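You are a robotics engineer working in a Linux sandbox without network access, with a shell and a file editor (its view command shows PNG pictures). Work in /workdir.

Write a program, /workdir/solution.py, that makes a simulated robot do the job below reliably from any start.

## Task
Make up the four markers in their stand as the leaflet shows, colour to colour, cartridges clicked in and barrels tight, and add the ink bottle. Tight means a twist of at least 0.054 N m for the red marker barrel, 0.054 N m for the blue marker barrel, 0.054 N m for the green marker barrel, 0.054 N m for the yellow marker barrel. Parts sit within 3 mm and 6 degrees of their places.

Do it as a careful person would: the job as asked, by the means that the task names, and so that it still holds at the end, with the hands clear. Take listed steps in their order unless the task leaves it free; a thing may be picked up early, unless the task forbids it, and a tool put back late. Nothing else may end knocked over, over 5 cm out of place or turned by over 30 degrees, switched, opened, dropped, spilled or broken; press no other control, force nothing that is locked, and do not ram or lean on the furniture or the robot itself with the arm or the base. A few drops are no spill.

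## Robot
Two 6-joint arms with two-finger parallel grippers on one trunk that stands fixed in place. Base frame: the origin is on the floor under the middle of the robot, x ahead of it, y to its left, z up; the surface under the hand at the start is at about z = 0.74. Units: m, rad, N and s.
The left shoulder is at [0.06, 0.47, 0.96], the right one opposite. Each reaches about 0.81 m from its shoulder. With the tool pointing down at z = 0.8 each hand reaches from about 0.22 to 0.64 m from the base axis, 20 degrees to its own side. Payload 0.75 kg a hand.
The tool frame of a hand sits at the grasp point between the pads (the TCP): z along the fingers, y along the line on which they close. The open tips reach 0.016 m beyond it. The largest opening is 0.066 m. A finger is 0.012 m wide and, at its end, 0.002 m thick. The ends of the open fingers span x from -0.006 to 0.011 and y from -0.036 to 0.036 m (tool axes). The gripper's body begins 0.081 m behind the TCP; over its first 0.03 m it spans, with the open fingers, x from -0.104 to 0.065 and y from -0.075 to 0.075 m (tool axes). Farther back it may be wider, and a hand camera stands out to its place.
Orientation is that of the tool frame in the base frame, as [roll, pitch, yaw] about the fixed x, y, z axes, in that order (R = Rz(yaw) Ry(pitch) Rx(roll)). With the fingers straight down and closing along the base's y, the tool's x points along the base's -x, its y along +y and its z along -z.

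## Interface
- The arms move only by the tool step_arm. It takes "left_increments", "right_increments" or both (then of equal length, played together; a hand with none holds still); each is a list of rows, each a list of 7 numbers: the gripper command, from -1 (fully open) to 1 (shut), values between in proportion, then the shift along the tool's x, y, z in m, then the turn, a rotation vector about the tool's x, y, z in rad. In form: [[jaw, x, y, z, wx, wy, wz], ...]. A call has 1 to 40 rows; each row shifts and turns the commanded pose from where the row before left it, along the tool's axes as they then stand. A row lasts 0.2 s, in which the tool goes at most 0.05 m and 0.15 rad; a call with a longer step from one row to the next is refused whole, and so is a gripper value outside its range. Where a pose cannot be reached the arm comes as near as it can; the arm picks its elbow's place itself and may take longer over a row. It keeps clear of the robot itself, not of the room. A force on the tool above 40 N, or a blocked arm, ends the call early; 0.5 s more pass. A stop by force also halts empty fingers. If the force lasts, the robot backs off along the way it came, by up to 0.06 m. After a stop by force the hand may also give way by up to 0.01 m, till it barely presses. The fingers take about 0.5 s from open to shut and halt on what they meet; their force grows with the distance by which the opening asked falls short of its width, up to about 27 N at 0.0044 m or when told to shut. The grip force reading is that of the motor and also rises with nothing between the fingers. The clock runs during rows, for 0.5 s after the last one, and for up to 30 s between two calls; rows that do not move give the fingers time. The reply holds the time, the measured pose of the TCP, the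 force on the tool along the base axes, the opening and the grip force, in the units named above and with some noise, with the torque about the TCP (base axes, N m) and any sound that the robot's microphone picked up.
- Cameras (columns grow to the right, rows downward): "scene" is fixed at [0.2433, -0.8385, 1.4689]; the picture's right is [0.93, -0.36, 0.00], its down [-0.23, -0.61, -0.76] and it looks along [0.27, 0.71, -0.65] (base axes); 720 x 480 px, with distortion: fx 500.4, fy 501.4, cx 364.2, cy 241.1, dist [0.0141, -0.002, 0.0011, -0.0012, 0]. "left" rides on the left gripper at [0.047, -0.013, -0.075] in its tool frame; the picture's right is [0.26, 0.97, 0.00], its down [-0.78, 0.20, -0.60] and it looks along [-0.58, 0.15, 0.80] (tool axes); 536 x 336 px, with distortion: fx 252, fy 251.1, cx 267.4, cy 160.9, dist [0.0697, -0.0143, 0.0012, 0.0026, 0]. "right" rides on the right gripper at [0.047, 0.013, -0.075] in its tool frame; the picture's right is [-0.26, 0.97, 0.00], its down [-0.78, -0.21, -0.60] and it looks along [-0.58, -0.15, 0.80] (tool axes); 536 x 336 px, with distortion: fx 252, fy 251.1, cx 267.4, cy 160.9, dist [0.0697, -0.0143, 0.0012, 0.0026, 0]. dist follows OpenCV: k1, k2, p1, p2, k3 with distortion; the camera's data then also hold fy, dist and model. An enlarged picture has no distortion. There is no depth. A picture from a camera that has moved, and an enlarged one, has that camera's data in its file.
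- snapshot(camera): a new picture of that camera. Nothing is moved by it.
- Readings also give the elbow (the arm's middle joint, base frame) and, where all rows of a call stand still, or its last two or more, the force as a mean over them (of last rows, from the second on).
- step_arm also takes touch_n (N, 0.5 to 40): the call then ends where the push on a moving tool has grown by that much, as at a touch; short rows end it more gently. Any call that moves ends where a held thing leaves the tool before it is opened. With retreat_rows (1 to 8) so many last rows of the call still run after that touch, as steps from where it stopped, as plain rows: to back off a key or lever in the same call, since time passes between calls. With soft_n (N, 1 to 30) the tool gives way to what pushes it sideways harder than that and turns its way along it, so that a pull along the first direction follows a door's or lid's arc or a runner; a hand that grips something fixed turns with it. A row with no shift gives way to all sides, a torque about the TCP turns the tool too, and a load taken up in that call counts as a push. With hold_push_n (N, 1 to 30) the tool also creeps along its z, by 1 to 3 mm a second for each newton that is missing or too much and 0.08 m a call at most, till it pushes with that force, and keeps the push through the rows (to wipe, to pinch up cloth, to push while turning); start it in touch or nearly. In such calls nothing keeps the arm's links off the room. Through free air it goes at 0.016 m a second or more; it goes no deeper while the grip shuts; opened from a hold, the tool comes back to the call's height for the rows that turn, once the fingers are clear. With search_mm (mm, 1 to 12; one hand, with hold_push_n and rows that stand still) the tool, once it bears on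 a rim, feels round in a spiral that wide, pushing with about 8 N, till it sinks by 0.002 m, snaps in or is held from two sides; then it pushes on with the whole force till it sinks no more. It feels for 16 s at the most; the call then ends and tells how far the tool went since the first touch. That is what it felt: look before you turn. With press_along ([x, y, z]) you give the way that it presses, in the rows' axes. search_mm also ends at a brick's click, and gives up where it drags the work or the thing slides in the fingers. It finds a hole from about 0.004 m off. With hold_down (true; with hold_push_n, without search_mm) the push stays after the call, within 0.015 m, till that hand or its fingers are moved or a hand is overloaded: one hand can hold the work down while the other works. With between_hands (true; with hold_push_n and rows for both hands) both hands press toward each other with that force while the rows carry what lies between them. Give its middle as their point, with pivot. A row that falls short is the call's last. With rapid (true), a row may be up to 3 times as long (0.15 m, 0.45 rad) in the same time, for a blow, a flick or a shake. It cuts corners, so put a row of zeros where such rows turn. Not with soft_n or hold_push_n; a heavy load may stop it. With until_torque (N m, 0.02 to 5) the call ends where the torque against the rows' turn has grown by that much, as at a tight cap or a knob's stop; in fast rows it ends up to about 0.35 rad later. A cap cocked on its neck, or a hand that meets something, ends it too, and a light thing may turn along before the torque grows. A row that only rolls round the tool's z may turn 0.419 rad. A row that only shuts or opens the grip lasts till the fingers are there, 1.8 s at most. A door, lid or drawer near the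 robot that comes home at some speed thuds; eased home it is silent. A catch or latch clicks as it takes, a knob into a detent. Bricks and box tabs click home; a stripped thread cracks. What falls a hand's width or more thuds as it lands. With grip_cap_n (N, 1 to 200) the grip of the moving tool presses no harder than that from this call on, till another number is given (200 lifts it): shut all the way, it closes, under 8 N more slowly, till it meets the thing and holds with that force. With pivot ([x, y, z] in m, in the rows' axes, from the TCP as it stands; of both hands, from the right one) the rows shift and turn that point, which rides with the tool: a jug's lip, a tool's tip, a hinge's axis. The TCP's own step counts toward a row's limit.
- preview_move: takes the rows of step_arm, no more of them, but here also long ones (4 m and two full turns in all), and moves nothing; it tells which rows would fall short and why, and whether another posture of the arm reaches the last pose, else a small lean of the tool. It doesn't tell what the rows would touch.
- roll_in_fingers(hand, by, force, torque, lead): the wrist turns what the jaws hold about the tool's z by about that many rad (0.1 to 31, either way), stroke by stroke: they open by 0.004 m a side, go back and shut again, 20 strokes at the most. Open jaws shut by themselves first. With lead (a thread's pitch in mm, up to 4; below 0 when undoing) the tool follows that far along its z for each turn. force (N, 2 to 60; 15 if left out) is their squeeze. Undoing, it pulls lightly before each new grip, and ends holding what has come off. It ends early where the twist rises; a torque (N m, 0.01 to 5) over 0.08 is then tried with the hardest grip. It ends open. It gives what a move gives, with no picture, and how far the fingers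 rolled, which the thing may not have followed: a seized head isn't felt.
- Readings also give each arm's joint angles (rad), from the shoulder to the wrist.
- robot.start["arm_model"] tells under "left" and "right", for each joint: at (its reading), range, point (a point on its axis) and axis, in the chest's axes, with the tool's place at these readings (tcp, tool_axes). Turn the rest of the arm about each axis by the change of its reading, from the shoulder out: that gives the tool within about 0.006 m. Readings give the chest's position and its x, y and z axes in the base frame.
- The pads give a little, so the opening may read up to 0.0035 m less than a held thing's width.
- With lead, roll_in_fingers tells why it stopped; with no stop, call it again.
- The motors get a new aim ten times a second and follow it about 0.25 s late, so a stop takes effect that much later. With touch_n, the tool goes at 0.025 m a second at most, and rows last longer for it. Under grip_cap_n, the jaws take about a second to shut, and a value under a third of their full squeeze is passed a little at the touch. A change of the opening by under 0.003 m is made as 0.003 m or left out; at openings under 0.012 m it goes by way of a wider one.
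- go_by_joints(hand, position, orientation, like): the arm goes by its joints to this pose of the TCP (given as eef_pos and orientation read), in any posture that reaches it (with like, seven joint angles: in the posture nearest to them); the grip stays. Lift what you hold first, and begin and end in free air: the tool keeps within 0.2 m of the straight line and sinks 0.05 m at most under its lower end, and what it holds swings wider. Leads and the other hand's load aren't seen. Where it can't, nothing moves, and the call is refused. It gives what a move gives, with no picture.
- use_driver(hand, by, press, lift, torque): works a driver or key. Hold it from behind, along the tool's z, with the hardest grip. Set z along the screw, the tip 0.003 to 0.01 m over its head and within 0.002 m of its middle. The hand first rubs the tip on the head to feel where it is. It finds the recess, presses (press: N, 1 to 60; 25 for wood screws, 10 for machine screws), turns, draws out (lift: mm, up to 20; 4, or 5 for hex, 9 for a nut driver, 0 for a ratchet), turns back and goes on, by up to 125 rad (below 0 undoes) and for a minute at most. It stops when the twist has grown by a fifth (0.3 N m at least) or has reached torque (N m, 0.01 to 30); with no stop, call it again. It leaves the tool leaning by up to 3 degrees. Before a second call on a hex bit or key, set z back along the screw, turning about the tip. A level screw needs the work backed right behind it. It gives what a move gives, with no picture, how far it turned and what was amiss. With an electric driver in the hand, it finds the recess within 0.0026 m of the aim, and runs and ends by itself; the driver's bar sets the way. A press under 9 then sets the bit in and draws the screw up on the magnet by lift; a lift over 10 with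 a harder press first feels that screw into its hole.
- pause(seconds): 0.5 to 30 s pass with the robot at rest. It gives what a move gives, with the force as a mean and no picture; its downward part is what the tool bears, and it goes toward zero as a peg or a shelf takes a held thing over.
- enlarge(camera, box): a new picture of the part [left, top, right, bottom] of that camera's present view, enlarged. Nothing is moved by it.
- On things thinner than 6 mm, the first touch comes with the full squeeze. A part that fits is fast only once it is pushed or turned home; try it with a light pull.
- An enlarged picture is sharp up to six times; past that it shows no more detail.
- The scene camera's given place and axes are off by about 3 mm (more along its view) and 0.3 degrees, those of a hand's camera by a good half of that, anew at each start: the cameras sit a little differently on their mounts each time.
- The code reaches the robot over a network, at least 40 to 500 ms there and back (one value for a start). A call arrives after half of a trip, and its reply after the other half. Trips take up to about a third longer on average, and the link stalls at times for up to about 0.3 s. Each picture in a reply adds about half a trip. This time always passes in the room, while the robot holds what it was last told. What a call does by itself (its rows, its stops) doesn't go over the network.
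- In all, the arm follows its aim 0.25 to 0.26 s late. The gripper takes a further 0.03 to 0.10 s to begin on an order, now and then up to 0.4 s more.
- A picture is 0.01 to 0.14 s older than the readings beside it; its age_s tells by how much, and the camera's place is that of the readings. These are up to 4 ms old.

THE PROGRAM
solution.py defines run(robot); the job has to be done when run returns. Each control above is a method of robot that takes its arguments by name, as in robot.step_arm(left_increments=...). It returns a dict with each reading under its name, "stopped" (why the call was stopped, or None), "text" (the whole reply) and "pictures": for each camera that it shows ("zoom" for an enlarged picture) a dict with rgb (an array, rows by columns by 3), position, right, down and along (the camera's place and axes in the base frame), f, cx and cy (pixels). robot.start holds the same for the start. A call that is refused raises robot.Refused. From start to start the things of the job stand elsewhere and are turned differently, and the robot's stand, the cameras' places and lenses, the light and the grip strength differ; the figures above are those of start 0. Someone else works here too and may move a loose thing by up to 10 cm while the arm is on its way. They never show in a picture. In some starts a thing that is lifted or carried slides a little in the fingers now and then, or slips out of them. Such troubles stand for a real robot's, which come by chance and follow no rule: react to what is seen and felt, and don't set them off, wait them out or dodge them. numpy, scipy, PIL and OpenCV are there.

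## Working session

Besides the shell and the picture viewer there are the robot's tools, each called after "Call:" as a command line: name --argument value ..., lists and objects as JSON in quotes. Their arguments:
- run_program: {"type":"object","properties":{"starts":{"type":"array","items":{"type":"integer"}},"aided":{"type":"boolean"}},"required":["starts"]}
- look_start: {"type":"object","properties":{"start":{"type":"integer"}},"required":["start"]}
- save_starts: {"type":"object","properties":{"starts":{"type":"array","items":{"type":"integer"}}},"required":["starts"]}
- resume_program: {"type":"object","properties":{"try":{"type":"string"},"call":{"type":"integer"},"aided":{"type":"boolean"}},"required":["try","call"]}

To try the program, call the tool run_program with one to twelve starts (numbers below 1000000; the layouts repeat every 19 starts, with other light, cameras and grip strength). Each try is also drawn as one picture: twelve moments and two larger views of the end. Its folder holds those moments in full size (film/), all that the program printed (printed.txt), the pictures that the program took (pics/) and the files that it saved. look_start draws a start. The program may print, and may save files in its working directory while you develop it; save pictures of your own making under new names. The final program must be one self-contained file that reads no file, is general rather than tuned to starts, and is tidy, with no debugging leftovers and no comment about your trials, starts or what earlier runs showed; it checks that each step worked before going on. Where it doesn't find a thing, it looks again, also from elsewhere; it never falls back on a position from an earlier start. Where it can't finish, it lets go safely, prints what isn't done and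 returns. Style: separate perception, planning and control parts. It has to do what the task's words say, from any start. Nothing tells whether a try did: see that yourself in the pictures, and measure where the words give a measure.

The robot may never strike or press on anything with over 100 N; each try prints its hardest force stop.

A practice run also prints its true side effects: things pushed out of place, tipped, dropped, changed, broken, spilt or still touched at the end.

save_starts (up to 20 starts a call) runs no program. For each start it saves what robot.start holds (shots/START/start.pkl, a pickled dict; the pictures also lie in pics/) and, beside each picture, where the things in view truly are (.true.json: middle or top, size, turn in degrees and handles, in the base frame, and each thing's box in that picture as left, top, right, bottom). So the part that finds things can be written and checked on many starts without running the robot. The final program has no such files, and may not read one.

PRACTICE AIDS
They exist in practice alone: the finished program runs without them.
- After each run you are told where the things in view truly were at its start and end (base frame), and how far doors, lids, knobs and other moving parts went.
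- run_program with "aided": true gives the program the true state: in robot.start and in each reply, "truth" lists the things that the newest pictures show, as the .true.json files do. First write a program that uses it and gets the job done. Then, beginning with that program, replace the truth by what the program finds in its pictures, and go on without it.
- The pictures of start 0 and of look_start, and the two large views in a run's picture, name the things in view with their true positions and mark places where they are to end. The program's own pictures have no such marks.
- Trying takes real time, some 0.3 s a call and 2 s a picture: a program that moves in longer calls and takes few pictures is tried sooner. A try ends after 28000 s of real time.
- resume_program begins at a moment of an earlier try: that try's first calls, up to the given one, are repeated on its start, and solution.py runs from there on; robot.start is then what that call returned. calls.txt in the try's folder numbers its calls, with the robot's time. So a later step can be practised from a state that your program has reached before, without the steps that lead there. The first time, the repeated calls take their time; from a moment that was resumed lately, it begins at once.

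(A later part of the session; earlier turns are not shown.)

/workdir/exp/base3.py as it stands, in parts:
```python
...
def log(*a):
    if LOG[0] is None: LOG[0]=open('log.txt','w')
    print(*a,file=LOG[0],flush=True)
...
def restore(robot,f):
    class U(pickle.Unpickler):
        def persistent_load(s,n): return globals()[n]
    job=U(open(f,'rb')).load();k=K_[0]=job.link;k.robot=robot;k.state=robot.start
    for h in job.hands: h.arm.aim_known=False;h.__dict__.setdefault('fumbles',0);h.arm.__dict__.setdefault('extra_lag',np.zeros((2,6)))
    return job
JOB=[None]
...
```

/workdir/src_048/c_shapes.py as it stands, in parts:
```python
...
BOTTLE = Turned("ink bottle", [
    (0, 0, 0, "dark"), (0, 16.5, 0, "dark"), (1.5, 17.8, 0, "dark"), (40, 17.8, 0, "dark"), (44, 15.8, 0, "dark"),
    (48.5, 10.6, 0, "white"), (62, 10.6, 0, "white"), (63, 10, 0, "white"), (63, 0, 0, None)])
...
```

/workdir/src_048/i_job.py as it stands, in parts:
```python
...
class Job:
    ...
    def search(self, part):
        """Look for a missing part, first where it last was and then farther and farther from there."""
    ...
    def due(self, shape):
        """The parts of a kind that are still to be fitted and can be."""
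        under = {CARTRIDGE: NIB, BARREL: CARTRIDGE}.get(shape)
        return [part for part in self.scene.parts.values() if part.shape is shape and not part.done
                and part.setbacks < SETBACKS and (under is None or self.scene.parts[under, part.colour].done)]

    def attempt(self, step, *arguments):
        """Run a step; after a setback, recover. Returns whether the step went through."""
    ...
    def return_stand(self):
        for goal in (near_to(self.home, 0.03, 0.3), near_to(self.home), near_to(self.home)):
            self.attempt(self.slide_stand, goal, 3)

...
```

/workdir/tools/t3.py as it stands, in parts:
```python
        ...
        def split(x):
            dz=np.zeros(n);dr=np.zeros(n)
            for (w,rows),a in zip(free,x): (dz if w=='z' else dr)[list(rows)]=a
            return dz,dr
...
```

```bash
cd /workdir && cat src/g_control.py
```

```text
# ======================================================================
# Control: one arm, with its joints' friction and zero errors made up for
# ======================================================================

STIFFNESS = np.array([43.0, 265.0, 227.0, 10.0, 37.0, 10.0])   # N m per rad
JOINT_STEP = np.array([0.07, 0.07, 0.09, 0.14, 0.14, 0.14])    # rad per row in free air
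STEERING = np.array([0.0002] * 3 + [0.006] * 3)   # how exactly small shifts (m) and turns (rad) are to be made,
READINESS = np.array([0.02, 0.008, 0.008, 0.03, 0.03, 0.03])   # and how readily each joint is moved for them
STILL = [0.0] * 6


class Link:
    """The robot's controls, with the newest readings and the sounds heard kept at hand."""

    def __init__(self, robot):
        self.robot, self.state, self.heard, self.arms = robot, robot.start, "", []

    def call(self, control, **arguments):
        try:
            reply = getattr(self.robot, control)(**arguments)
        except self.robot.Refused as refusal:
            raise Trouble(f"{control} was refused ({refusal})") from refusal
        if "time_s" in reply:
            self.state = reply
        self.heard += str(reply.get("heard") or "")
        return reply


class Arm:
    """Moves one hand. All poses are true ones: the readings, corrected by the arm's calibration."""

    def __init__(self, link, name, kinematics):
        self.link, self.name, self.kin = link, name, kinematics
        self.lens = View(link.state["pictures"][name])
        self.given_mount = inv(self.read_pose()) @ self.lens.frame
        self.mount = self.given_mount
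        self.white = None
        self.jaw = -1.0
        self.sense, self.free_excess = np.ones(6), np.zeros(6)
        self.extra_lag = np.zeros((2, 6))   # beyond the usual friction, as learnt: moving backward, moving forward
        self.lose_aim()
        link.arms.append(self)

    # ---- readings

    def reading(self, key):
        return self.link.state[f"{self.name}_{key}"]

    def read_pose(self):
        return pose(Rotation.from_euler("xyz", self.reading("orientation")).as_matrix(), self.reading("eef_pos"))

    def read_joints(self, read=None):
        """The coarse joint readings, sharpened by the finer reading of the tool's pose."""
        q = np.array(self.reading("joint angles"), float)[[0, 1, 3, 4, 5, 6]]
        model, read = self.kin.nominal(q), self.read_pose() if read is None else read
        scale = np.array([1e4] * 3 + [2e3] * 3)
        gap = np.concatenate([read[:3, 3] - model[:3, 3], rotvec(read[:3, :3] @ model[:3, :3].T)]) * scale
        J = self.kin.jacobian(q, true=False) * scale[:, None]
        return q + np.linalg.solve(J.T @ J + np.eye(6) * 1e6, J.T @ gap)

    @property
    def joints(self):
        return self.read_joints()

    @property
    def tool(self):
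        return self.kin.forward(self.joints)

    @property
    def opening(self):
        return float(self.reading("gripper_width"))

    def blank_view(self, tool):
        """What the camera would take in with the tool at a pose."""
        view = copy.copy(self.lens)
        view.frame = tool @ self.mount
        view.hidden = finger_mask(view, tool, self.opening)
        return view

    def look(self, at=None, zoom=1.0):
        """A picture of the hand's camera, enlarged about the points `at` if they are given."""
        if at is None:
            picture = self.link.call("snapshot", camera=self.name)["pictures"][self.name]
        else:
            whole = self.blank_view(self.tool)
            pixels = whole.pixels(np.reshape(at, (-1, 3)))
            size = whole.size / np.clip(min(zoom, *(whole.size / (np.ptp(pixels, axis=0) + 1e-6))), 1.0, 6.0)
            corner = np.clip((pixels.min(0) + pixels.max(0) - size) / 2, 0, whole.size - size)
            box = [int(value) for value in (*corner, *(corner + size))]
            picture = self.link.call("enlarge", camera=self.name, box=box)["pictures"]["zoom"]
        view = View(picture)
        view.joints = self.read_joints(view.frame @ inv(self.given_mount))
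        self.corrected(view)
        view.hidden = finger_mask(view, view.tool, self.opening)
        view.white = white_of(view) if self.white is None else self.white
        return view

    def corrected(self, view):
        """Place a picture's camera by the arm's present calibration."""
        view.tool = self.kin.forward(view.joints)
        view.frame = view.tool @ self.mount
        return view

    # ---- joint motion

    def friction(self, q):
        """Middle and half width of the band by which each joint's aim leads its reading."""
        load, (backward, forward) = self.kin.shoulder_load(q), self.extra_lag
        middle = np.array([0, -1 - 2.7 * load, -7.5, 0, 0, 0]) / 1000 + (forward + backward) / 2
        half = np.array([2.0, 10 + 1.4 * abs(load), 7.5, 3.2, 4.0, 3.0]) / 1000 + (forward - backward) / 2
        return middle, np.maximum(half, 0.001)

    def learn_friction(self, moved):
        """Correct the friction of the joints that have just moved freely by the lag that they show."""
        q = self.joints
        miss = self.aim - q - self.lead(q, self.sense)
        if self.aim_known and q[2] - self.kin.crank > 0.7 and np.abs(miss).max() < 0.025:
            self.extra_lag[(self.sense > 0).astype(int), np.arange(6)] += 0.2 * np.clip(miss, -0.008, 0.008) * moved

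    def lead(self, q, sense):
        middle, half = self.friction(q)
        return middle + half * sense

    def excess(self):
        """By how much each joint lags behind its aim beyond what its friction explains."""
        middle, half = self.friction(self.joints)
        lag = self.aim - self.joints - middle
        return lag - np.clip(lag, -half, half)

    def astray(self):
        """Whether a hand in free air is so far from its aim that the robot must have another one."""
        miss = self.kin.jacobian(self.joints) @ self.excess()
        return norm(miss[:3]) > 0.012 or norm(miss[3:]) > 0.05

    def strained(self):
        """Whether the joints lag more than they last did in free air, as when the hand bears on something."""
        return bool(np.any(np.abs(self.excess() - self.free_excess) > [0.015, 0.009, 0.009, 0.025, 0.02, 0.03]))

    def send(self, aims, rest=1, **options):
        """Play joint aims as rows, then rest. Returns whether the rows ran to their end."""
        rows, last, planned = [], self.kin.nominal(self.aim), self.aim
        for aim in aims:
            step = untwist(inv(last) @ self.kin.nominal(aim))
            change = np.abs(aim - planned)
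            parts = int(max(norm(step[:3]) / 0.046, norm(step[3:]) / 0.142, change.max() / 0.142)) + 1
            for k in range(1, parts + 1):
                following = self.kin.nominal(planned + (aim - planned) * k / parts)
                rows.append(untwist(inv(last) @ following).tolist())
                last = following
            planned = aim
        rows = [[self.jaw] + row for row in rows + [STILL] * rest]
        for first in range(0, len(rows), 40):
            reply = self.link.call("step_arm", **{f"{self.name}_increments": rows[first:first + 40]}, **options)
            if reply["stopped"] or "out of reach" in reply["text"]:
                for arm in self.link.arms:
                    arm.lose_aim()
                return False
        self.aim = planned
        return True

    def lose_aim(self):
        """After a stop the commanded pose is only known to lie near the measured one."""
        self.aim, self.aim_known = self.read_joints(), False

    def reset_aim(self):
        """In free air, set the commanded pose to a known one where the hand stands."""
        self.sense = np.zeros(6)
        aim = self.read_joints() + self.lead(self.joints, self.sense)
        T = self.kin.nominal(aim)
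        self.link.call("go_by_joints", hand=self.name, position=T[:3, 3].tolist(), like=np.insert(aim, 2, 0).tolist(),
                       orientation=Rotation.from_matrix(T[:3, :3]).as_euler("xyz").tolist())
        self.aim, self.aim_known = aim, True

    def follow(self, path, rest=1, **options):
        """Run through joint angles, each joint's aim leading by its friction."""
        start, sense = self.joints, self.sense
        offset = self.aim - self.read_joints() - self.lead(start, sense)
        aims, anchor, run = [], start, np.zeros(6)
        for q in path:
            step = np.where(np.abs(q - anchor) > 0.0005, q - anchor, 0.0)
            run = np.where(step * sense < 0, 0.0, run) + np.abs(step)
            sense, anchor = np.where(step, np.sign(step), sense), anchor + step
            if self.aim_known:
                offset = offset * np.where((sense != self.sense) | (np.abs(q - start) > 0.03), 0.0, 1.0)
            aims.append(q + self.lead(q, sense) + offset)
        self.sense = sense
        ran = self.send(aims, rest, **options)
        dbg("follow", self, run)
        self.learn_friction(run > 0.02)
        return ran

    def swing(self, *stations):
        """Go through free air by straight lines in the joints' angles."""
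        if not self.aim_known or self.astray():
            self.reset_aim()
        path = [self.joints]
        for q in stations:
            here, count = path[-1], int(np.abs((q - path[-1]) / JOINT_STEP).max()) + 1
            path += [here + (q - here) * k / count for k in range(1, count + 1)]
        if not self.follow(path[1:]):
            raise Trouble(f"the {self.name} arm was stopped on its way")
        if self.astray():
            dbg("astray", self)
            self.reset_aim()
            self.follow([stations[-1]])

    def glide(self, goal, step=0.02, **options):
        """Move the tool along a straight line."""
        return self.follow(self.kin.line(self.tool, goal, step), **options)

    def gap_to(self, goal, point):
        """The shift of a point of the tool and the turn that would bring the tool to a pose."""
        T = self.tool
        return np.concatenate([apply(goal, point) - apply(T, point), rotvec(goal[:3, :3] @ T[:3, :3].T)])

    def nudge(self, gap, point, tolerance):
        """Close a small gap with the joints that serve best. Returns the motion that this should give."""
        q = self.joints
        J = self.kin.jacobian(q, point)
        step = best_nudge(J / tolerance[:, None], gap / tolerance, self.sense, self.friction(q)[1])
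        sense = np.where(step, np.sign(step), self.sense)
        self.send([self.aim + step + 0.8 * (self.lead(q, sense) - self.lead(q, self.sense))])
        self.sense = sense
        return J @ step

    def settle(self, goal, point, sideways=0.0008, vertical=0.003, turn=0.02, tries=3, free=True):
        """Nudge a point of the tool until it is within some tolerances of its goal. Returns the shift that is left.

        Unless the hand is known to be `free`, it gives up on feeling something in its way.
        """
        for attempt in range(tries + 1):
            gap = self.gap_to(goal, point)
            there = norm(gap[:2]) < sideways and abs(gap[2]) < vertical and norm(gap[3:]) < turn
            if free:
                self.free_excess = self.excess()
            if there or attempt == tries or self.strained():
                return gap[:3]
            self.nudge(gap, point, np.array([sideways, sideways, vertical, turn, turn, turn]))

    def lower(self, goal, point, steer_above=0.0, firmness=0.006):
        """Let a point of the tool down in small steps, till it is at its goal or `firmness` short of its aim.

        Below a height over the goal it isn't steered any more, so that a hole can guide it. Returns whether it arrived.
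        """
        owed, gap = 0.0, self.gap_to(goal, point)
        play = np.eye(6)[1] * max(0.0, (self.joints + self.lead(self.joints, 1.0) - self.aim)[1] - 0.004)
        for _ in range(30):
            height = -gap[2]
            if height < 0.0008 or owed > firmness:
                break
            motion = gap * [0.6, 0.6, 0.0, 0.3, 0.3, 0.3] * (height > steer_above)
            motion[2] = -min(0.0012 if norm(motion[:2]) > 0.0007 and owed < 0.004 else 0.0025, height + 0.0005)
            J = self.kin.jacobian(self.joints, point) / STEERING[:, None]
            step, play = np.linalg.solve(J.T @ J + np.diag(READINESS ** -2), J.T @ (motion / STEERING)) + play, 0.0
            self.sense = np.where(np.abs(step) > 0.0005, np.sign(step), self.sense)
            self.send([self.aim + step])
            gap = self.gap_to(goal, point)
            owed = max(0.0, owed - motion[2] - height - gap[2])
            dbg("lower", self, goal, point)
        return -gap[2] < 0.0008

    def push(self, force, point, steps=4, rest=1):
        """Bear on what the tool touches at a point with a force, by aiming each joint beyond where it stands."""
        q = self.joints
        torque = self.kin.jacobian(q, point)[:3].T @ force
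        self.sense = np.where(np.abs(torque) > 0.002 * STIFFNESS, np.sign(torque), 0.0)
        goal = q + self.lead(q, self.sense) + torque / STIFFNESS
        return self.send([self.aim + (goal - self.aim) * (k + 1) / steps for k in range(steps)], rest)

    def drag(self, goal, point, press):
        """Take a point of the tool along a straight line against a drag, learning on the way what force that takes."""
        force, last, path = -EZ * press, self.joints, self.kin.line(self.tool, goal, 0.01)
        for q in path + path[-1:]:
            self.sense = np.where(np.abs(q - last) > 0.0005, np.sign(q - last), self.sense)
            J = self.kin.jacobian(q, point)[:3]
            aim, last = q + self.lead(q, self.sense) + J.T @ force / STIFFNESS, q
            if not self.send([(self.aim + aim) / 2, aim], 0) or norm(force) > 22:
                break
            gap = apply(self.kin.forward(q), point) - apply(self.tool, point)
            force[:2] += np.clip(0.6 * np.linalg.solve((J / STIFFNESS @ J.T)[:2, :2], gap[:2]), -4, 4)
        dbg("drag", self, goal);dbg("force", force)
        self.relax()
        self.aim_known = False

    def roll(self, angle, step, rest=1, **options):
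        """Turn the last joint alone, clockwise as seen along the fingers. Returns whether it went all the way."""
        aim, count = self.aim + np.eye(6)[5] * self.kin.sense * angle, int(abs(angle) / step) + 1
        self.sense[5] = np.sign(self.kin.sense * angle)
        return self.send([self.aim + (aim - self.aim) * (k + 1) / count for k in range(count)], rest, **options)

    def twist_felt(self):
        """The torque that the last joint's motor gives, clockwise as seen along the fingers."""
        return -float(np.array(self.reading("ft_torque")) @ self.read_pose()[:3, 2])

    def relax(self, steps=3):
        """Take the strain out of the joints, leaving the hand where it is."""
        return self.push(np.zeros(3), PAD, steps)

    def grip(self, opening, rest=1, **options):
        self.jaw = float(np.clip(1 - 2 * opening / FULL_OPENING, -1, 1))
        return self.send([], rest, **options)


def best_nudge(J, gap, sense, band):
    """The joint steps that close a gap best, given that each joint moved, and more so one reversed, lands unsurely."""
    best, lowest = np.zeros(6), math.inf
    for used in itertools.product((False, True), repeat=6):
        used = np.array(used)
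        if used.any():
            step = np.zeros(6)
            step[used] = np.linalg.solve(J[:, used].T @ J[:, used] + np.eye(used.sum()) * 400, J[:, used].T @ gap)
            unsure = used * (0.0015 + 0.2 * band * (step * sense < 0))
            cost = np.sum((J @ step - gap) ** 2) + np.sum((J * unsure) ** 2)
            if cost < lowest:
                best, lowest = step, cost
    return best
```

```bash
cd /workdir && grep -n "SAVED\|trouble" runs/048_start30/log.txt | tail -30; cat tools/l.sh; cat exp/base3.py | head -120
```

```text
15:SAVED survey call 60 136.1
49:SAVED red_nib_unit call 211 392.8
77:SAVED green_nib_unit call 320 544.0
105:SAVED yellow_nib_unit call 424 688.6
124:SAVED blue_nib_unit call 483 776.6
144:SAVED red_ink_cartridge call 535 861.2
165:SAVED blue_ink_cartridge call 583 939.3
185:SAVED green_ink_cartridge call 634 1019.0
206:SAVED yellow_ink_cartridge call 683 1096.3
249:SAVED green_marker_barrel call 826 1383.0
286:SAVED yellow_marker_barrel call 929 1592.5
335:SAVED blue_marker_barrel call 1049 1827.1
372:SAVED red_marker_barrel call 1150 2029.0
414:TROUBLE 1338 trouble Trouble("the ink bottle didn't go in") ['advance', 'deliver', 'insert']
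441:TROUBLE 1470 trouble Trouble("the ink bottle didn't go in") ['advance', 'deliver', 'insert']
453:SAVED ink_bottle call 1514 2492.8
#!/bin/bash
# l.sh run from to : log lines with call numbers in a range
f=$(ls -d /workdir/runs/$1* | head -1)/log.txt
grep -v "it has an f\| said \|since the first touch\|SAVED" $f | awk -v a=${2:-0} -v b=${3:-99999} '{n=($1=="TROUBLE"||$1=="!"||$1=="?")?$2:$1; if(n>=a&&n<=b) print}' | sed 's/  */ /g; s/, /,/g' | cut -c1-${W:-170}

import pickle,time,traceback
np.set_printoptions(precision=4,suppress=True,linewidth=220)
_Link=Link
class Link(_Link):
    def __init__(s,robot): super().__init__(robot);s.truth={};s.n=0;s.nv=0;s.note(robot.start);K_[0]=s
    def note(s,r):
        for t in (r.get('truth') or []): s.truth[t['name']]=t
    def call(s,n,**k):
        s.n+=1;r=super().call(n,**k);s.note(r)
        for key in r:
            if not (key in USUAL or key.split('_',1)[-1] in USUAL or 'allow a turn' in key or 'it has an f' in key or 'it sank' in str(r[key])): log('   !',s.n,key,str(r[key])[:300])
        for line in r.get('text','').splitlines():
            if not line.startswith(('left_','right_','chest','left joints','right joints','picture','time_s','truth')) and line.split(':')[0] not in r and line.strip(): log('   ?',s.n,line[:300])
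        return r
USUAL={'eef_pos','orientation','force','ft_torque','gripper_width','gripper_force','joint angles','elbow','time_s','stopped','text','pictures','truth','chest position','chest axes','mean force','taken','stops so far'}
K_=[None];QUIET={'lower'};LOG=[None]
def log(*a):
    if LOG[0] is None: LOG[0]=open('log.txt','w')
    print(*a,file=LOG[0],flush=True)
def mm(T): return (untwist(T)*[1000,1000,1000,57.3,57.3,57.3]).round(1)
def keep(k,tag,v,**x):
    w=copy.copy(v);w.rgb=w.rgb.astype(np.uint8);w.maps={};w.hidden=None if w.hidden is None else w.hidden.astype(np.uint8)
    k.nv+=1;pickle.dump((tag,w.__dict__,x),open(f'view_{k.nv:03d}_{tag}.pkl','wb'))
def tru(k,n): t=k.truth.get(n);return t and (t['centre'],t['yaw'],t['tilt'])
def true_pose(t,K):
    c=np.array(t['centre'])
    if t['tilt']>45:
        z=-flat(np.radians(t['yaw']+90));x=np.cross(EZ,z);return pose(np.column_stack([x,np.cross(z,x),z]),c-z*K.length/2)
    return pose(rot(EZ*np.radians(t['yaw'])),c-EZ*K.length/2)
def rel(k,p):
    if p.name not in k.truth or 'marker stand' not in k.truth: return ''
    t=k.truth[p.name];s=k.truth['marker stand'];S=pose(rot(EZ*np.radians(s['yaw'])),np.array(s['centre'])+[0,0,.02])
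    return ((apply(inv(S),t['centre'])-[SOCKET_X.get(p.colour,RECESS_X),0,p.shape.length/2+SEAT_HEIGHT[p.shape]])*1000).round(1).tolist(),round(wrap(t['yaw']-s['yaw'],60),1),t['tilt']
def said(text): return ' | '.join(l for l in text.splitlines() if not l.startswith(('left_','right_','chest','left joints','right joints','picture','time_s','truth')))[:500]
def save(job,tag):
    k=job.link;r,s=k.robot,k.state;k.robot=k.state=None
    ids={id(x):n for n,x in dict(NIB=NIB,CARTRIDGE=CARTRIDGE,BARREL=BARREL,BOTTLE=BOTTLE,COLLAR=COLLAR).items()}
    class P(pickle.Pickler):
        def persistent_id(s,o):
            if isinstance(o,type) and o.__name__ in globals() and globals()[o.__name__] is o: return o.__name__
            return ids.get(id(o))
    P(open(f'state_{tag}.pkl','wb')).dump(job);k.robot,k.state=r,s;log('SAVED',tag,'call',k.n,k.state['time_s'])
def restore(robot,f):
    class U(pickle.Unpickler):
        def persistent_load(s,n): return globals()[n]
    job=U(open(f,'rb')).load();k=K_[0]=job.link;k.robot=robot;k.state=robot.start
    for h in job.hands: h.arm.aim_known=False;h.__dict__.setdefault('fumbles',0);h.arm.__dict__.setdefault('extra_lag',np.zeros((2,6)))
    return job
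JOB=[None]
def dbg(tag,a,b=None,c=None,part=None):
    k=K_[0];head=f'{k.n} {tag}'
    if tag in QUIET: return
    if tag=='follow':
        pickle.dump((k.n,a.name,a.joints,a.aim,a.sense,b,a.aim_known,a.kin.shoulder_load(a.joints),a.lead(a.joints,a.sense)),open('follow.pkl','ab'))
    elif isinstance(a,Arm):
        T=a.tool;log(' ',head,a.name[0],'' if b is None else (-a.gap_to(b,np.zeros(3) if c is None else c)[:3]*1000).round(1).tolist(),'lag',((a.aim-a.joints-a.friction(a.joints)[0])*1000).round().astype(int).tolist(),'w',a.opening)
    elif isinstance(a,View):
        keep(k,tag,a,T=b and b.T,kind=part and part.shape.kind,colour=part and part.colour,prior=c)
        if c is not None: log(' ',head,f'v{k.nv}',b and (mm(inv(c)@b.T).tolist(),round(b.support,2),b.count),(rel(k,part) if tag=='seat' else tru(k,part.name) or '') if part else (tru(k,'marker stand') or '', b and place_of(b.T)) if tag=='locate' else '')
    elif tag=='stock':
        t=k.truth.get(a.name);log(' ',head,a.name,round(b,2),a.middle.round(3),'up' if a.upright else 'lying',t and ((a.middle-t['centre'])*1000).round())
    elif tag=='pick': log(head,a.name,'L' if b.kin.shoulder[1]>0 else 'R','merit',round(b.merit,2),'tilt',round(math.degrees(angle_between(b.tool[:3,2],-EZ))),'open',round(b.opening*1000),'RESTAGE' if b.leave is not None else '',k.state['time_s'])
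    elif tag=='stroke':
        p=apply(inv(JOB[0].scene.stand),a.start);log(head,'L' if a.kin.shoulder[1]>0 else 'R',(('recess' if p[0]>0 else 'red') if a.in_hole else f'side {p.round(2)}'),(a.stations[1]-a.stations[0]).round(3),'lean',round(math.degrees(angle_between(a.R[:,2],-EZ))),'to',place_of(a.stand))
    elif tag=='done': log(head,a.name,rel(k,a),k.state['time_s'],'cpu',round(time.process_time()));save(JOB[0],a.name.replace(' ','_'))
    elif tag=='stage': pass
    elif tag=='trouble': log('TROUBLE',head,repr(a),[f'{f.name}' for f in traceback.extract_tb(a.__traceback__)][1:]);print('   at call',k.n)
    else: log(' ',head,a,b if b is not None else '')
```

```bash
cd /workdir && tools/l.sh 048_start30 1151 1600 | cut -c1-150; cat exp/g3.py; cat exp/g1.py
```

```text
 1154 down r [-1.3,-1.2,-1.1] lag [2,17,6,-6,-4,6] w 0.0
 1165 drag r [3.1,-0.3,-0.6] lag [-6,12,-7,-9,-9,2] w 0.0
 1165 force [ 1.7797 1.48 -0. ] 
 1172 locate v172 ([1.0,2.2,-0.1,0.9,0.2,-0.8],0.99,309) (([0.453,-0.038,0.76],-66.0,0),array([ 0.4523,-0.0431,-1.1649]))
1172 stroke L side [-0.11 -0.07 -0.02] [0.159 0.033 0. ] lean 20 to [ 0.5497 -0.0322 -1.7855]
 1178 down l [1.5,0.8,0.2] lag [-2,23,4,-4,1,5] w 0.0
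 1197 drag l [-1.3,-3.2,1.4] lag [-25,25,-9,-24,0,8] w 0.0
 1197 force [ 1.6783 0.3568 -0. ] 
 1204 locate v173 ([9.7,-5.2,-0.9,0.3,0.4,-4.1],0.9,276) (([0.544,-0.036,0.76],-106.0,0),array([ 0.5425,-0.0406,-1.8572]))
 1208 inspect v174 ([-0.9,-0.8,-0.2,-1.8,0.5,-0.0],0.9,113) ([0.492,-0.334,0.779],-173.0,0)
1208 pick ink bottle R merit 2.61 tilt 0 open 37 2134.0
 1215 take r [-0.1,0.5,0.6] lag [0,17,8,3,-4,-6] w 0.036
 1216 shut r [-0.3,0.7,0.4] lag [0,17,8,1,-4,-3] w 0.0198
 1217 lifted r [0.4,0.4,-2.0] lag [-1,-23,-5,1,0,-3] w 0.0198
 1218 held v175 ([-1.0,0.5,-0.2,-0.1,0.8,0.0],0.86,71) ([0.494,-0.334,0.818],-172.0,1)
 1220 stand v176 ([-1.5,0.7,0.1,0.0,-0.1,0.2],0.91,97) 
 1222 held v177 ([0.2,-0.4,-0.3,-0.3,-0.4,-0.0],0.86,73) ([0.515,-0.137,0.83],156.0,0)
 1224 stand v178 ([1.7,2.2,0.5,-0.1,-0.1,-0.1],0.97,59) 
 1236 probe r [3.2,1.4,10.0] lag [3,36,13,4,2,-2] w 0.0194
 1238 held v179 ([-2.2,-7.5,3.5,-9.4,2.9,0.2],0.87,72) ([0.518,-0.137,0.829],156.0,0)
 1240 stand v180 ([-0.0,-0.0,0.7,-0.1,-0.1,-0.2],0.96,65) 
 1250 probe r [1.4,2.3,11.9] lag [1,28,16,1,2,4] w 0.0194
 1252 held v181 ([3.7,1.5,-0.9,2.1,-4.1,0.1],0.83,69) ([0.518,-0.136,0.828],156.0,7)
 1254 stand v182 ([-0.1,0.2,0.8,-0.1,-0.0,-0.0],0.95,62) 
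 1266 probe r [2.4,1.9,11.3] lag [2,29,19,-2,0,5] w 0.0194
 1268 held v183 ([0.1,-1.3,-0.3,-1.0,-0.2,-0.0],0.8,67) ([0.519,-0.138,0.829],157.0,2)
 1270 stand v184 ([0.2,0.0,0.6,-0.1,-0.0,-0.0],0.95,59) 
 1280 probe r [3.2,1.8,11.2] lag [2,32,21,0,-1,2] w 0.0198
 1282 held v185 ([0.3,-1.6,-0.4,-1.3,-0.4,-0.0],0.81,70) ([0.516,-0.138,0.829],158.0,1)
 1284 stand v186 ([0.2,-0.3,0.6,-0.1,-0.0,-0.0],0.97,70) 
 1294 probe r [2.0,1.5,10.9] lag [2,32,18,-5,-7,0] w 0.0194
 1296 held v187 ([-0.2,-1.3,0.2,-1.3,0.2,0.0],0.86,73) ([0.518,-0.139,0.83],159.0,1)
 1298 stand v188 ([-0.3,0.1,0.6,-0.1,-0.0,0.0],0.91,66) 
 1309 probe r [3.2,2.0,11.0] lag [2,29,18,2,7,-3] w 0.0194
 1311 held v189 ([-4.7,-1.7,2.8,-2.1,5.9,0.1],0.82,68) ([0.517,-0.139,0.83],159.0,0)
 1313 stand v190 ([0.5,-0.6,0.2,-0.0,-0.1,0.2],0.98,85) 
 1323 probe r [2.1,1.6,12.7] lag [-4,34,15,-6,2,2] w 0.0194
 1325 held v191 ([-0.5,-0.4,-0.8,-0.3,0.2,0.0],0.85,73) ([0.519,-0.14,0.829],160.0,5)
 1327 stand v192 ([-0.5,0.4,0.8,-0.1,-0.1,-0.2],0.9,74) 
 1337 probe r [1.6,1.5,11.6] lag [-3,33,15,-4,-7,0] w 0.0194
TROUBLE 1338 trouble Trouble("the ink bottle didn't go in") ['advance','deliver','insert']
 1343 locate v193 ([0.4,-2.9,1.3,-0.7,0.1,0.1],0.71,123) (([0.544,-0.036,0.76],-105.0,0),array([ 0.5423,-0.0412,-1.8557]))
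 1345 stand v194 ([-1.6,0.2,0.1,0.0,-0.0,0.0],0.89,102) 
 1347 held v195 ([0.5,2.9,-5.4,2.2,0.1,-0.0],0.82,73) ([0.518,-0.135,0.824],160.0,7)
 1349 stand v196 ([1.1,2.1,0.4,-0.1,-0.0,0.0],0.92,72) 
 1359 probe r [3.2,1.9,13.1] lag [-1,25,21,1,2,-3] w 0.0194
 1361 held v197 ([0.6,-1.0,-2.8,-0.8,-0.7,-0.0],0.78,72) ([0.52,-0.138,0.829],160.0,6)
 1363 stand v198 ([0.1,0.3,0.4,-0.1,0.0,-0.0],0.89,73) 
 1373 probe r [1.9,1.8,10.0] lag [-4,32,19,-1,-9,-8] w 0.0194
 1375 held v199 ([-0.8,-0.3,2.1,-0.1,0.8,0.0],0.82,74) ([0.519,-0.138,0.829],160.0,5)
 1377 stand v200 ([-0.1,-0.0,0.2,-0.0,-0.0,0.2],0.99,84) 
 1390 probe r [2.1,0.5,12.4] lag [6,33,24,5,-3,0] w 0.0194
 1392 held v201 ([0.6,-0.9,-3.7,-0.9,-0.4,-0.0],0.82,79) ([0.519,-0.136,0.827],160.0,5)
 1394 stand v202 ([-0.1,-0.4,0.1,-0.0,-0.0,0.0],1.0,88) 
 1407 probe r [2.2,0.7,12.1] lag [1,32,23,-4,0,1] w 0.0194
 1409 held v203 ([-1.3,0.5,0.2,0.5,1.2,-0.0],0.79,76) ([0.52,-0.137,0.832],161.0,4)
 1411 stand v204 ([0.1,0.7,0.7,-0.1,-0.0,-0.2],0.9,77) 
 1423 probe r [0.6,1.9,11.3] lag [-7,32,22,-6,1,3] w 0.0194
 1425 held v205 ([-2.4,-1.5,-2.2,-1.2,3.0,0.0],0.78,80) ([0.523,-0.141,0.83],160.0,5)
 1427 stand v206 ([0.4,-0.4,-0.2,0.0,-0.0,0.1],1.0,91) 
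 1437 probe r [1.7,0.2,10.4] lag [1,28,21,-2,-3,-2] w 0.0194
 1439 held v207 ([1.2,0.9,4.1,0.5,-1.8,0.0],0.76,73) ([0.522,-0.137,0.831],161.0,8)
 1441 stand v208 ([-0.2,-0.1,0.0,0.0,-0.1,0.0],0.98,88) 
 1453 probe r [2.0,1.1,13.5] lag [0,31,15,4,7,1] w 0.0194
 1455 held v209 ([-2.1,-0.5,-4.4,-0.2,2.4,0.0],0.78,80) ([0.52,-0.137,0.83],161.0,6)
 1457 stand v210 ([0.1,0.1,-0.1,0.0,-0.1,-0.1],0.99,91) 
 1469 probe r [5.6,4.4,10.2] lag [0,38,8,-7,0,0] w 0.0194
TROUBLE 1470 trouble Trouble("the ink bottle didn't go in") ['advance','deliver','insert']
 1475 locate v211 ([0.9,-2.6,1.3,-0.7,-0.1,-0.2],0.85,152) (([0.544,-0.036,0.76],-105.0,0),array([ 0.5421,-0.0417,-1.8566]))
 1477 stand v212 ([-1.6,3.0,1.4,-0.0,-0.2,-0.3],0.97,80) 
 1479 held v213 ([3.1,-1.2,0.4,-0.5,-4.1,-0.0],0.73,69) ([0.517,-0.138,0.831],176.0,6)
 1481 stand v214 ([0.5,0.3,1.0,-0.1,-0.1,-0.1],0.98,71) 
 1492 probe r [2.6,4.8,9.4] lag [1,29,14,-6,-6,-2] w 0.0194
 1494 held v215 ([1.7,-2.6,-0.3,-2.2,-1.9,-0.0],0.9,83) ([0.518,-0.138,0.832],176.0,4)
 1496 stand v216 ([0.1,-0.1,1.1,-0.1,-0.1,0.1],0.95,70) 
 1508 probe r [0.2,2.5,2.7] lag [-5,20,13,-2,-6,-8] w 0.0194
 1513 stand v217 ([-0.9,-2.2,0.4,-0.1,0.2,0.5],0.96,170) 
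 1514 seat v218 ([-0.4,0.1,-0.9,0.4,0.9,-0.0],0.92,83) ([0.0,-1.6,0.5],-21.0,0)
1514 done ink bottle ([0.0,-1.6,0.5],-21.0,0) 2492.8 cpu 131
 1517 stand v219 ([0.1,-1.3,-0.7,-0.1,0.2,-0.2],1.0,206) 
 1518 seat v220 ([0.1,-0.4,-0.2,-0.5,0.0,-0.0],0.88,132) ([0.4,0.2,-0.0],9.0,0)
 1520 stand v221 ([0.3,0.2,-0.7,-0.1,0.3,0.1],0.99,221) 
 1521 seat v222 ([-0.4,0.3,-0.2,-0.0,0.7,0.0],0.92,140) ([0.3,-0.4,-0.0],4.0,0)
 1523 stand v223 ([0.5,0.4,-0.3,-0.2,0.1,-0.1],1.0,220) 
 1524 seat v224 ([-0.9,0.4,-0.4,-0.1,0.5,0.0],0.89,133) ([-1.0,-0.3,-0.0],11.0,0)
 1526 stand v225 ([-1.1,0.8,-1.0,0.1,0.1,-0.0],1.0,183) 
 1527 seat v226 ([-0.2,0.3,-0.0,0.7,1.1,-0.0],0.83,126) ([-0.1,-0.6,-0.0],-5.0,0)
 1529 stand v227 ([0.3,-0.1,-1.0,0.1,0.1,0.0],1.0,166) 
 1530 seat v228 ([0.4,-0.6,-1.7,-1.1,0.2,0.0],0.99,93) ([0.0,-1.6,0.5],-21.0,0)
def run(robot):
    QUIET.clear()
    job=JOB[0]=restore(robot,'/workdir/runs/045_start3/state_survey.pkl');sc=job.scene
    for _ in range(5):
        if job.due(NIB): job.attempt(job.advance,job.due(NIB))
def run(robot):
    job=JOB[0]=Job(robot)
    if any(job.attempt(job.prepare) for _ in range(3)):
        save(job,'survey');job.assemble()
    job.finish()
    print('cpu',round(time.process_time()))
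```

```bash
cd /workdir && grep -n "RECESS\|BOTTLE = \|BOTTLE =" src/c_shapes.py | head; python3 - <<'E'
import glob,re
for d in sorted(glob.glob('runs/04[58]_start*')):
    L=open(d+'/log.txt').read().splitlines()
    cur=None;out={}
    for l in L:
        m=re.match(r'\d+ pick (\w+ \w+)',l)
        if m: cur=m.group(1)
        m=re.search(r'probe (\w) (\[.*?\])',l)
        if m: out.setdefault(cur,[]).append(m.group(1)+m.group(2).replace(' ',''))
    print(d[5:],' '.join(f"{k[0]}{k.split()[1][0]}:{len(v)}" for k,v in out.items()),'| bottle',out.get('ink bottle',[])[:3])
E
```

```text
10:RECESS_X, RECESS_RADIUS = 0.106, 0.0188
31:        outline.add([RECESS_X, 0, -0.0004] + out * RECESS_RADIUS, np.cross(EZ, out), -out, "shade", 0.3)
132:BOTTLE = Turned("ink bottle", [
045_start13 rn:2 bn:1 yn:2 gn:1 ri:1 bi:1 gi:1 yi:1 gm:1 ym:1 bm:1 rm:1 ib:1 | bottle ['r[0.7,-0.1,1.6]']
045_start15 rn:1 bn:1 yn:1 gn:1 ri:2 bi:1 gi:1 yi:1 bm:1 gm:1 ym:1 rm:1 ib:2 | bottle ['r[2.6,2.5,10.8]', 'r[1.1,3.4,1.8]']
045_start16 bn:2 yn:1 gn:2 rn:1 yi:1 gi:1 bi:1 ri:1 rm:1 bm:1 gm:1 ym:1 ib:1 | bottle ['r[-0.1,2.3,3.2]']
045_start18 gn:1 rn:1 yn:1 bn:1 yi:1 gi:1 bi:1 ri:1 rm:1 bm:1 gm:1 ym:1 ib:1 | bottle ['r[-0.2,1.5,0.9]']
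045_start3 bn:8 rn:1 yn:1 gn:2 ri:1 bi:1 gi:1 yi:1 rm:1 bm:1 gm:1 ym:1 ib:1 | bottle ['r[-1.0,-0.5,3.4]']
045_start5 bn:1 yn:1 gn:1 rn:1 ri:1 bi:1 gi:1 yi:1 bm:1 gm:1 ym:1 rm:1 ib:4 | bottle ['r[0.9,1.2,10.1]', 'r[1.3,0.5,10.4]', 'r[1.5,1.0,10.3]']
045_start6 gn:1 yn:1 rn:1 bn:1 ri:1 bi:1 gi:1 yi:1 rm:1 bm:1 gm:1 ym:1 ib:1 | bottle ['r[0.1,-0.7,3.5]']
045_start8 rn:7 bn:1 gn:3 yn:2 ri:1 bi:1 gi:1 yi:1 rm:1 bm:1 gm:1 ym:1 ib:2 | bottle ['r[2.7,1.5,8.9]', 'r[-1.3,-0.9,0.4]']
048_start19 bn:1 gn:1 yn:1 rn:1 ri:1 bi:1 gi:1 yi:1 rm:1 bm:1 gm:1 ym:1 ib:1 | bottle ['r[-1.0,-1.0,0.9]']
048_start20 bn:1 gn:1 yn:1 rn:1 ri:1 bi:1 gi:1 yi:1 rm:1 bm:1 gm:1 ym:1 ib:1 | bottle ['r[-0.6,-0.2,2.6]']
048_start21 bn:1 gn:4 yn:4 rn:4 ri:1 bi:1 gi:1 yi:1 rm:1 bm:1 gm:1 ym:1 ib:1 | bottle ['r[-0.4,0.5,2.2]']
048_start23 rn:1 bn:1 yn:1 gn:2 yi:1 gi:3 bi:1 ri:5 bm:1 gm:1 ym:1 rm:1 ib:6 | bottle ['r[0.4,2.9,10.5]', 'r[1.3,2.4,10.1]', 'r[0.3,2.7,10.0]']
048_start25 gn:1 yn:1 rn:1 bn:1 ri:1 bi:1 gi:1 yi:2 rm:1 bm:1 gm:1 ym:1 ib:1 | bottle ['r[0.6,-0.2,2.9]']
048_start26 yn:1 rn:2 gn:3 bn:1 ri:1 bi:1 gi:1 yi:1 rm:1 bm:1 gm:1 ym:1 ib:1 | bottle ['r[0.6,-1.1,1.9]']
048_start28 yn:1 gn:2 bn:1 rn:1 ri:1 bi:1 gi:2 yi:1 rm:1 bm:1 gm:1 ym:1 ib:4 | bottle ['r[2.8,3.7,9.7]', 'r[0.9,0.4,10.6]', 'r[3.1,2.4,9.5]']
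048_start29 gn:1 yn:3 bn:1 rn:1 gi:1 yi:1 bi:1 ri:1 rm:1 bm:1 gm:1 ym:1 ib:1 | bottle ['r[0.9,0.8,2.7]']
048_start30 rn:1 gn:4 yn:4 bn:1 ri:1 bi:1 gi:1 yi:1 gm:1 ym:1 bm:1 rm:1 ib:18 | bottle ['r[3.2,1.4,10.0]', 'r[1.4,2.3,11.9]', 'r[2.4,1.9,11.3]']
048_start31 gn:5 bn:2 yn:1 rn:1 yi:1 bi:1 ri:1 gi:1 rm:1 bm:1 gm:1 ym:1 ib:1 | bottle ['r[-0.7,0.7,1.6]']
048_start33 gn:1 bn:1 yn:1 rn:1 ri:1 bi:1 gi:1 yi:1 rm:1 bm:1 gm:1 ym:1 ib:1 | bottle ['r[-0.4,0.8,3.4]']
048_start36 gn:1 yn:1 bn:1 rn:8 ri:1 bi:1 gi:1 yi:1 rm:1 bm:1 gm:1 ym:1 ib:1 | bottle ['r[0.8,-0.6,3.3]']
```

```bash
cd /workdir && sed -n 1,40p src/c_shapes.py; sed -n 125,150p src/c_shapes.py; cat > exp/g4.py <<'E'
def run(robot):
    QUIET.clear()
    job=JOB[0]=restore(robot,'/workdir/runs/048_start30/state_red_marker_barrel.pkl');sc=job.scene
    job.return_stand()
    for _ in range(2):
        if job.due(BOTTLE): job.attempt(job.advance,job.due(BOTTLE))
E
tools/b.sh exp/base3.py exp/g4.py
```

```text
# ======================================================================
# Perception: the shapes of the things
# ======================================================================

STAND_HALF = (0.138, 0.045)
STAND_HEIGHT = 0.040
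SOCKET_X = dict(zip(COLOURS, (-0.104, -0.052, 0.0, 0.052)))
SOCKET_APOTHEM = 0.0086
RECESS_X, RECESS_RADIUS = 0.106, 0.0188
LABEL_Y, LABEL_HALF = -0.029, (0.016, 0.008)


def stand_outline(eye, filled=()):
    """The stand, origin in the middle of its top, x from the red socket to the bottle's recess."""
    outline = Outline()
    for colour, x in SOCKET_X.items():
        centre = np.array([x, LABEL_Y, 0.0002])
        for sign in (-1, 1):
            middle = centre + sign * EY * LABEL_HALF[1]
            outline.add_line(middle - EX * 0.013, middle + EX * 0.013, -sign * EY, colour, 0.002)
            middle = centre + sign * EX * LABEL_HALF[0]
            outline.add_line(middle - EY * 0.005, middle + EY * 0.005, -sign * EX, colour, 0.001)
        if colour not in filled:
            for k in range(6):
                out = flat(math.pi / 6 + k * math.pi / 3)
                middle, half = np.array([x, 0, -0.0004]) + out * SOCKET_APOTHEM, np.cross(EZ, out) * 0.0035
                outline.add_line(middle - half, middle + half, -out, "shade", 0.002, 0.3)
    if "bottle" not in filled:
        out = ring(30)
        outline.add([RECESS_X, 0, -0.0004] + out * RECESS_RADIUS, np.cross(EZ, out), -out, "shade", 0.3)
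    for axis, other, half, length in ((EX, EY, *STAND_HALF), (EY, EX, *STAND_HALF[::-1])):
        for sign in (-1, 1):
            out, run = sign * axis, other * (length - 0.006)
            if eye @ out < half:
                middle = out * (half - 0.0005) - EZ * 0.0003
                outline.add_line(middle - run, middle + run, -out, "wood", 0.004)
            elif eye @ out > half + 0.15 * eye[2]:
                middle = out * half - EZ * 0.0345
                outline.add_line(middle - run, middle + run, EZ, "wood", 0.006, 0.3)
NIB_POINT = 0.018   # how far the point stands out from the six-sided body
CARTRIDGE = Turned("ink cartridge", [
    (0, 0, 0, "white"), (0, 4.0, 0, "white"), (0.8, 4.7, 0, "white"), (12, 4.7, 0, "own"), (61, 4.7, 0, "own"),
    (62, 3.8, 0, "own"), (62, 0, 0, None)])
BARREL = Turned("marker barrel", [
    (0, 0, 0, "own"), (0, 9.4, 0, "own"), (61.8, 9.5, 0, "white"), (68.2, 9.5, 0, "own"), (80.7, 9.5, 0, "own"),
    (82, 8.2, 0, "own"), (82, 0, 0, None)])
BOTTLE = Turned("ink bottle", [
    (0, 0, 0, "dark"), (0, 16.5, 0, "dark"), (1.5, 17.8, 0, "dark"), (40, 17.8, 0, "dark"), (44, 15.8, 0, "dark"),
    (48.5, 10.6, 0, "white"), (62, 10.6, 0, "white"), (63, 10, 0, "white"), (63, 0, 0, None)])
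COLLAR = Turned("collar", [
    (0, 0, 0, "pale wood"), (0, 10, 0, "pale wood"), (19, 10, 0, "pale wood"), (19, 0, 0, None)], bore=0.0056)

BOARD_HALF, BOARD_HEIGHT = (0.16, 0.13), 0.008


def board_outline(eye):
    """The blue top of a parts board, origin in its middle."""
    outline = Outline()
    for axis, other, half, length in ((EX, EY, *BOARD_HALF), (EY, EX, *BOARD_HALF[::-1])):
        for out in (axis, -axis):
            outline.add_line(out * half - other * length, out * half + other * length, -out, "mat", 0.008)
    return outline


FULL_OPENING = 0.066
```

Call:
resume_program --try "048_start30" --call 1150 --aided true

```text
start 30: the program ran to its end; ended at 2184 s after 98 calls; force stops 0; side effects: none; picture: runs/049_start30/film.png
truly, at the start (base frame, m): marker stand middle [0.55, -0.042, 0.76], turned -110.0 degrees; red nib unit middle [0.371, 0.232, 0.756], turned -160.0 degrees; blue nib unit middle [0.377, 0.322, 0.756], turned -16.0 degrees; green nib unit middle [0.403, 0.269, 0.756], turned 11.0 degrees; yellow nib unit middle [0.322, 0.25, 0.756], turned -128.0 degrees; ink bottle middle [0.493, -0.334, 0.779], turned -173.0 degrees; red ink cartridge middle [0.507, 0.22, 0.779], turned -91.0 degrees; red marker barrel middle [0.441, -0.372, 0.789], turned -88.0 degrees; blue ink cartridge middle [0.509, 0.336, 0.779], turned -91.0 degrees; blue marker barrel middle [0.437, -0.282, 0.789], turned -88.0 degrees; green marker barrel middle [0.352, -0.286, 0.789], turned -88.0 degrees; yellow ink cartridge middle [0.508, 0.278, 0.779], turned -91.0 degrees; yellow marker barrel middle [0.356, -0.376, 0.789], turned -88.0 degrees; parts board middle [0.452, 0.252, 0.753], turned -91.0 degrees; parts board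 middle [0.455, -0.352, 0.752], turned -88.0 degrees
truly, at the end (base frame, m): marker stand middle [0.542, -0.028, 0.76], turned -105.0 degrees; red nib unit middle [0.569, 0.073, 0.775], turned -45.0 degrees; blue nib unit middle [0.555, 0.022, 0.775], turned -45.0 degrees; green nib unit middle [0.542, -0.028, 0.775], turned -104.0 degrees; yellow nib unit middle [0.529, -0.078, 0.775], turned -105.0 degrees; ink bottle middle [0.515, -0.13, 0.8], turned -36.0 degrees; red marker barrel middle [0.569, 0.073, 0.833], turned -35.0 degrees; blue marker barrel middle [0.555, 0.022, 0.833], turned 79.0 degrees; green marker barrel middle [0.542, -0.028, 0.833], turned 27.0 degrees; yellow marker barrel middle [0.529, -0.078, 0.833], turned 131.0 degrees; parts board middle [0.455, -0.352, 0.752], turned -87.0 degrees; marker set leaflet middle [0.791, -0.033, 0.873], turned -93.0 degrees; parts board middle [0.452, 0.253, 0.753], turned -91.0 degrees
```

```bash
cd /workdir && tools/l.sh 049_start30 0 200 | cut -c1-150; cat runs/049_start30/printed.txt
```

```text
(no output)
```

```bash
cd /workdir && ls -la runs/049_start30 | head -30; wc runs/049_start30/log.txt; head -c 6000 runs/049_start30/log.txt
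```

```text
total 7912
drwxr-xr-x  4 agent agent    4096 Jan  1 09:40 .
drwxr-xr-x 93 agent agent    4096 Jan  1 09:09 ..
-rw-r--r--  1 agent agent   26899 Jan  1  1970 calls.txt
drwxr-xr-x  2 agent agent    4096 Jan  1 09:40 film
-rw-r--r--  1 agent agent 1393612 Jan  1  1970 film.png
-rw-r--r--  1 agent agent   12761 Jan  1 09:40 follow.pkl
-rw-r--r--  1 agent agent    2808 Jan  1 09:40 log.txt
drwxr-xr-x  2 agent agent    4096 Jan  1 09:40 pics
-rw-r--r--  1 agent agent       0 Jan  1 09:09 printed.txt
-rw-r--r--  1 agent agent  146674 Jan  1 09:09 solution.py
-rw-r--r--  1 agent agent  721838 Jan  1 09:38 view_172_locate.pkl
-rw-r--r--  1 agent agent  721838 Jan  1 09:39 view_173_locate.pkl
-rw-r--r--  1 agent agent  713275 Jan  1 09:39 view_174_inspect.pkl
-rw-r--r--  1 agent agent  713272 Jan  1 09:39 view_175_held.pkl
-rw-r--r--  1 agent agent  721837 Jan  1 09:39 view_176_stand.pkl
-rw-r--r--  1 agent agent  713272 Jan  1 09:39 view_177_held.pkl
-rw-r--r--  1 agent agent  721837 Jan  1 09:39 view_178_stand.pkl
-rw-r--r--  1 agent agent  721837 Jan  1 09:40 view_179_stand.pkl
-rw-r--r--  1 agent agent  713272 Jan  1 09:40 view_180_seat.pkl
  38  561 2808 runs/049_start30/log.txt
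1150 stroke R side [ 0.   -0.07 -0.02] [0.068 0.031 0.   ] lean 20 to [ 0.4499 -0.0431 -1.1508]
  1157 down r [1.9, -0.4, 0.5] lag [2, 18, -6, -11, -2, 14] w 0.0
  1168 drag r [1.3, -1.7, -2.0] lag [-9, 13, -17, -10, -11, 0] w 0.0
  1168 force [ 2.9261  2.5304 -0.    ] 
  1175 locate v172 ([0.6, -0.0, 0.3, 1.0, 0.3, 3.0], 0.99, 313) (([0.451, -0.039, 0.76], -62.0, 0), array([ 0.4501, -0.0436, -1.0976]))
1175 stroke L side [-0.11 -0.07 -0.02] [0.169 0.047 0.   ] lean 30 to [ 0.5535 -0.0272 -1.763 ]
  1181 down l [-0.0, 0.6, -1.2] lag [-1, 20, -7, -9, -2, 0] w 0.0
  1202 drag l [0.2, 1.0, -1.0] lag [-16, 21, -11, -23, 0, 7] w 0.0
  1202 force [ 2.1053 -0.4856 -0.    ] 
  1209 locate v173 ([7.5, -10.7, 0.8, -0.2, 0.2, -4.7], 0.89, 277) (([0.542, -0.028, 0.76], -105.0, 0), array([ 0.5415, -0.0326, -1.8448]))
  1213 inspect v174 ([0.2, 0.8, -0.5, 0.1, -0.5, 0.0], 0.9, 107) ([0.492, -0.334, 0.779], -173.0, 0)
1213 pick ink bottle R merit 2.58 tilt 10 open 37  2137.4
  1218 lower r [-1.5, -0.8, 3.9] lag [-4, 18, 8, 0, -9, 1] w 0.036
  1219 lower r [0.6, 0.2, 2.9] lag [-3, 19, 6, -1, -1, 1] w 0.036
  1220 lower r [1.0, 0.1, 1.2] lag [-3, 21, 6, 0, 1, 4] w 0.036
  1221 lower r [0.3, -1.2, -1.1] lag [-1, 19, 7, -1, -1, 6] w 0.036
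  1221 take r [0.3, -1.2, -1.1] lag [-1, 19, 7, -1, -1, 6] w 0.036
  1222 shut r [0.2, -1.5, -1.5] lag [0, 19, 5, -1, 1, -1] w 0.0194
  1223 lifted r [1.2, 0.5, -0.5] lag [0, -22, -3, 4, 2, -2] w 0.0194
  1224 held v175 ([0.3, -0.7, -0.7, 0.0, -0.0, 0.0], 0.89, 76) ([0.496, -0.334, 0.819], -172.0, 0)
  1226 stand v176 ([-0.2, 0.9, 0.6, -0.1, -0.1, -0.0], 1.0, 115) 
  1228 held v177 ([0.5, -0.6, 0.1, -0.7, -0.5, -0.0], 0.83, 71) ([0.512, -0.131, 0.834], -38.0, 0)
  1230 stand v178 ([-0.2, 0.2, 0.1, -0.0, -0.2, -0.2], 1.0, 91) 
  1231 lower r [-0.5, -0.5, 21.1] lag [5, 19, -6, -8, -2, 3] w 0.0194
  1232 lower r [1.0, -0.3, 19.0] lag [5, 18, -4, -4, -1, 2] w 0.0194
  1233 lower r [0.1, -0.5, 16.4] lag [3, 17, 0, -1, -6, 0] w 0.0194
  1234 lower r [1.1, 0.4, 15.9] lag [3, 19, 2, 2, -5, -2] w 0.0194
  1235 lower r [1.3, 2.0, 15.2] lag [1, 19, 3, 3, 0, -5] w 0.0194
  1236 lower r [0.7, 1.5, 12.6] lag [-1, 16, 7, 5, -2, -7] w 0.0194
  1237 lower r [-0.3, 0.7, 10.0] lag [-2, 19, 1, 6, 2, -9] w 0.0194
  1238 lower r [0.4, 0.9, 9.3] lag [-3, 22, 1, 7, 3, -10] w 0.0194
  1239 lower r [0.1, 0.9, 6.9] lag [-5, 21, 4, 9, 1, -12] w 0.0194
  1240 lower r [0.7, 0.7, 5.9] lag [-4, 23, 6, 9, -1, -11] w 0.0194
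  1241 lower r [0.7, 0.8, 1.2] lag [-3, 18, 7, 7, 1, -10] w 0.0194
  1242 lower r [0.7, 0.8, 0.7] lag [-3, 20, 7, 7, -1, -10] w 0.0194
  1242 probe r [0.7, 0.8, 3.4] lag [-3, 20, 7, 7, -1, -10] w 0.0194
  1247 stand v179 ([2.5, 1.2, 0.4, -0.1, -0.2, -0.2], 0.97, 82) 
  1248 seat v180 ([-1.2, -0.0, -0.5, -0.3, 0.1, 0.0], 0.9, 86) ([-0.5, 0.3, 0.5], 9.0, 0)
```

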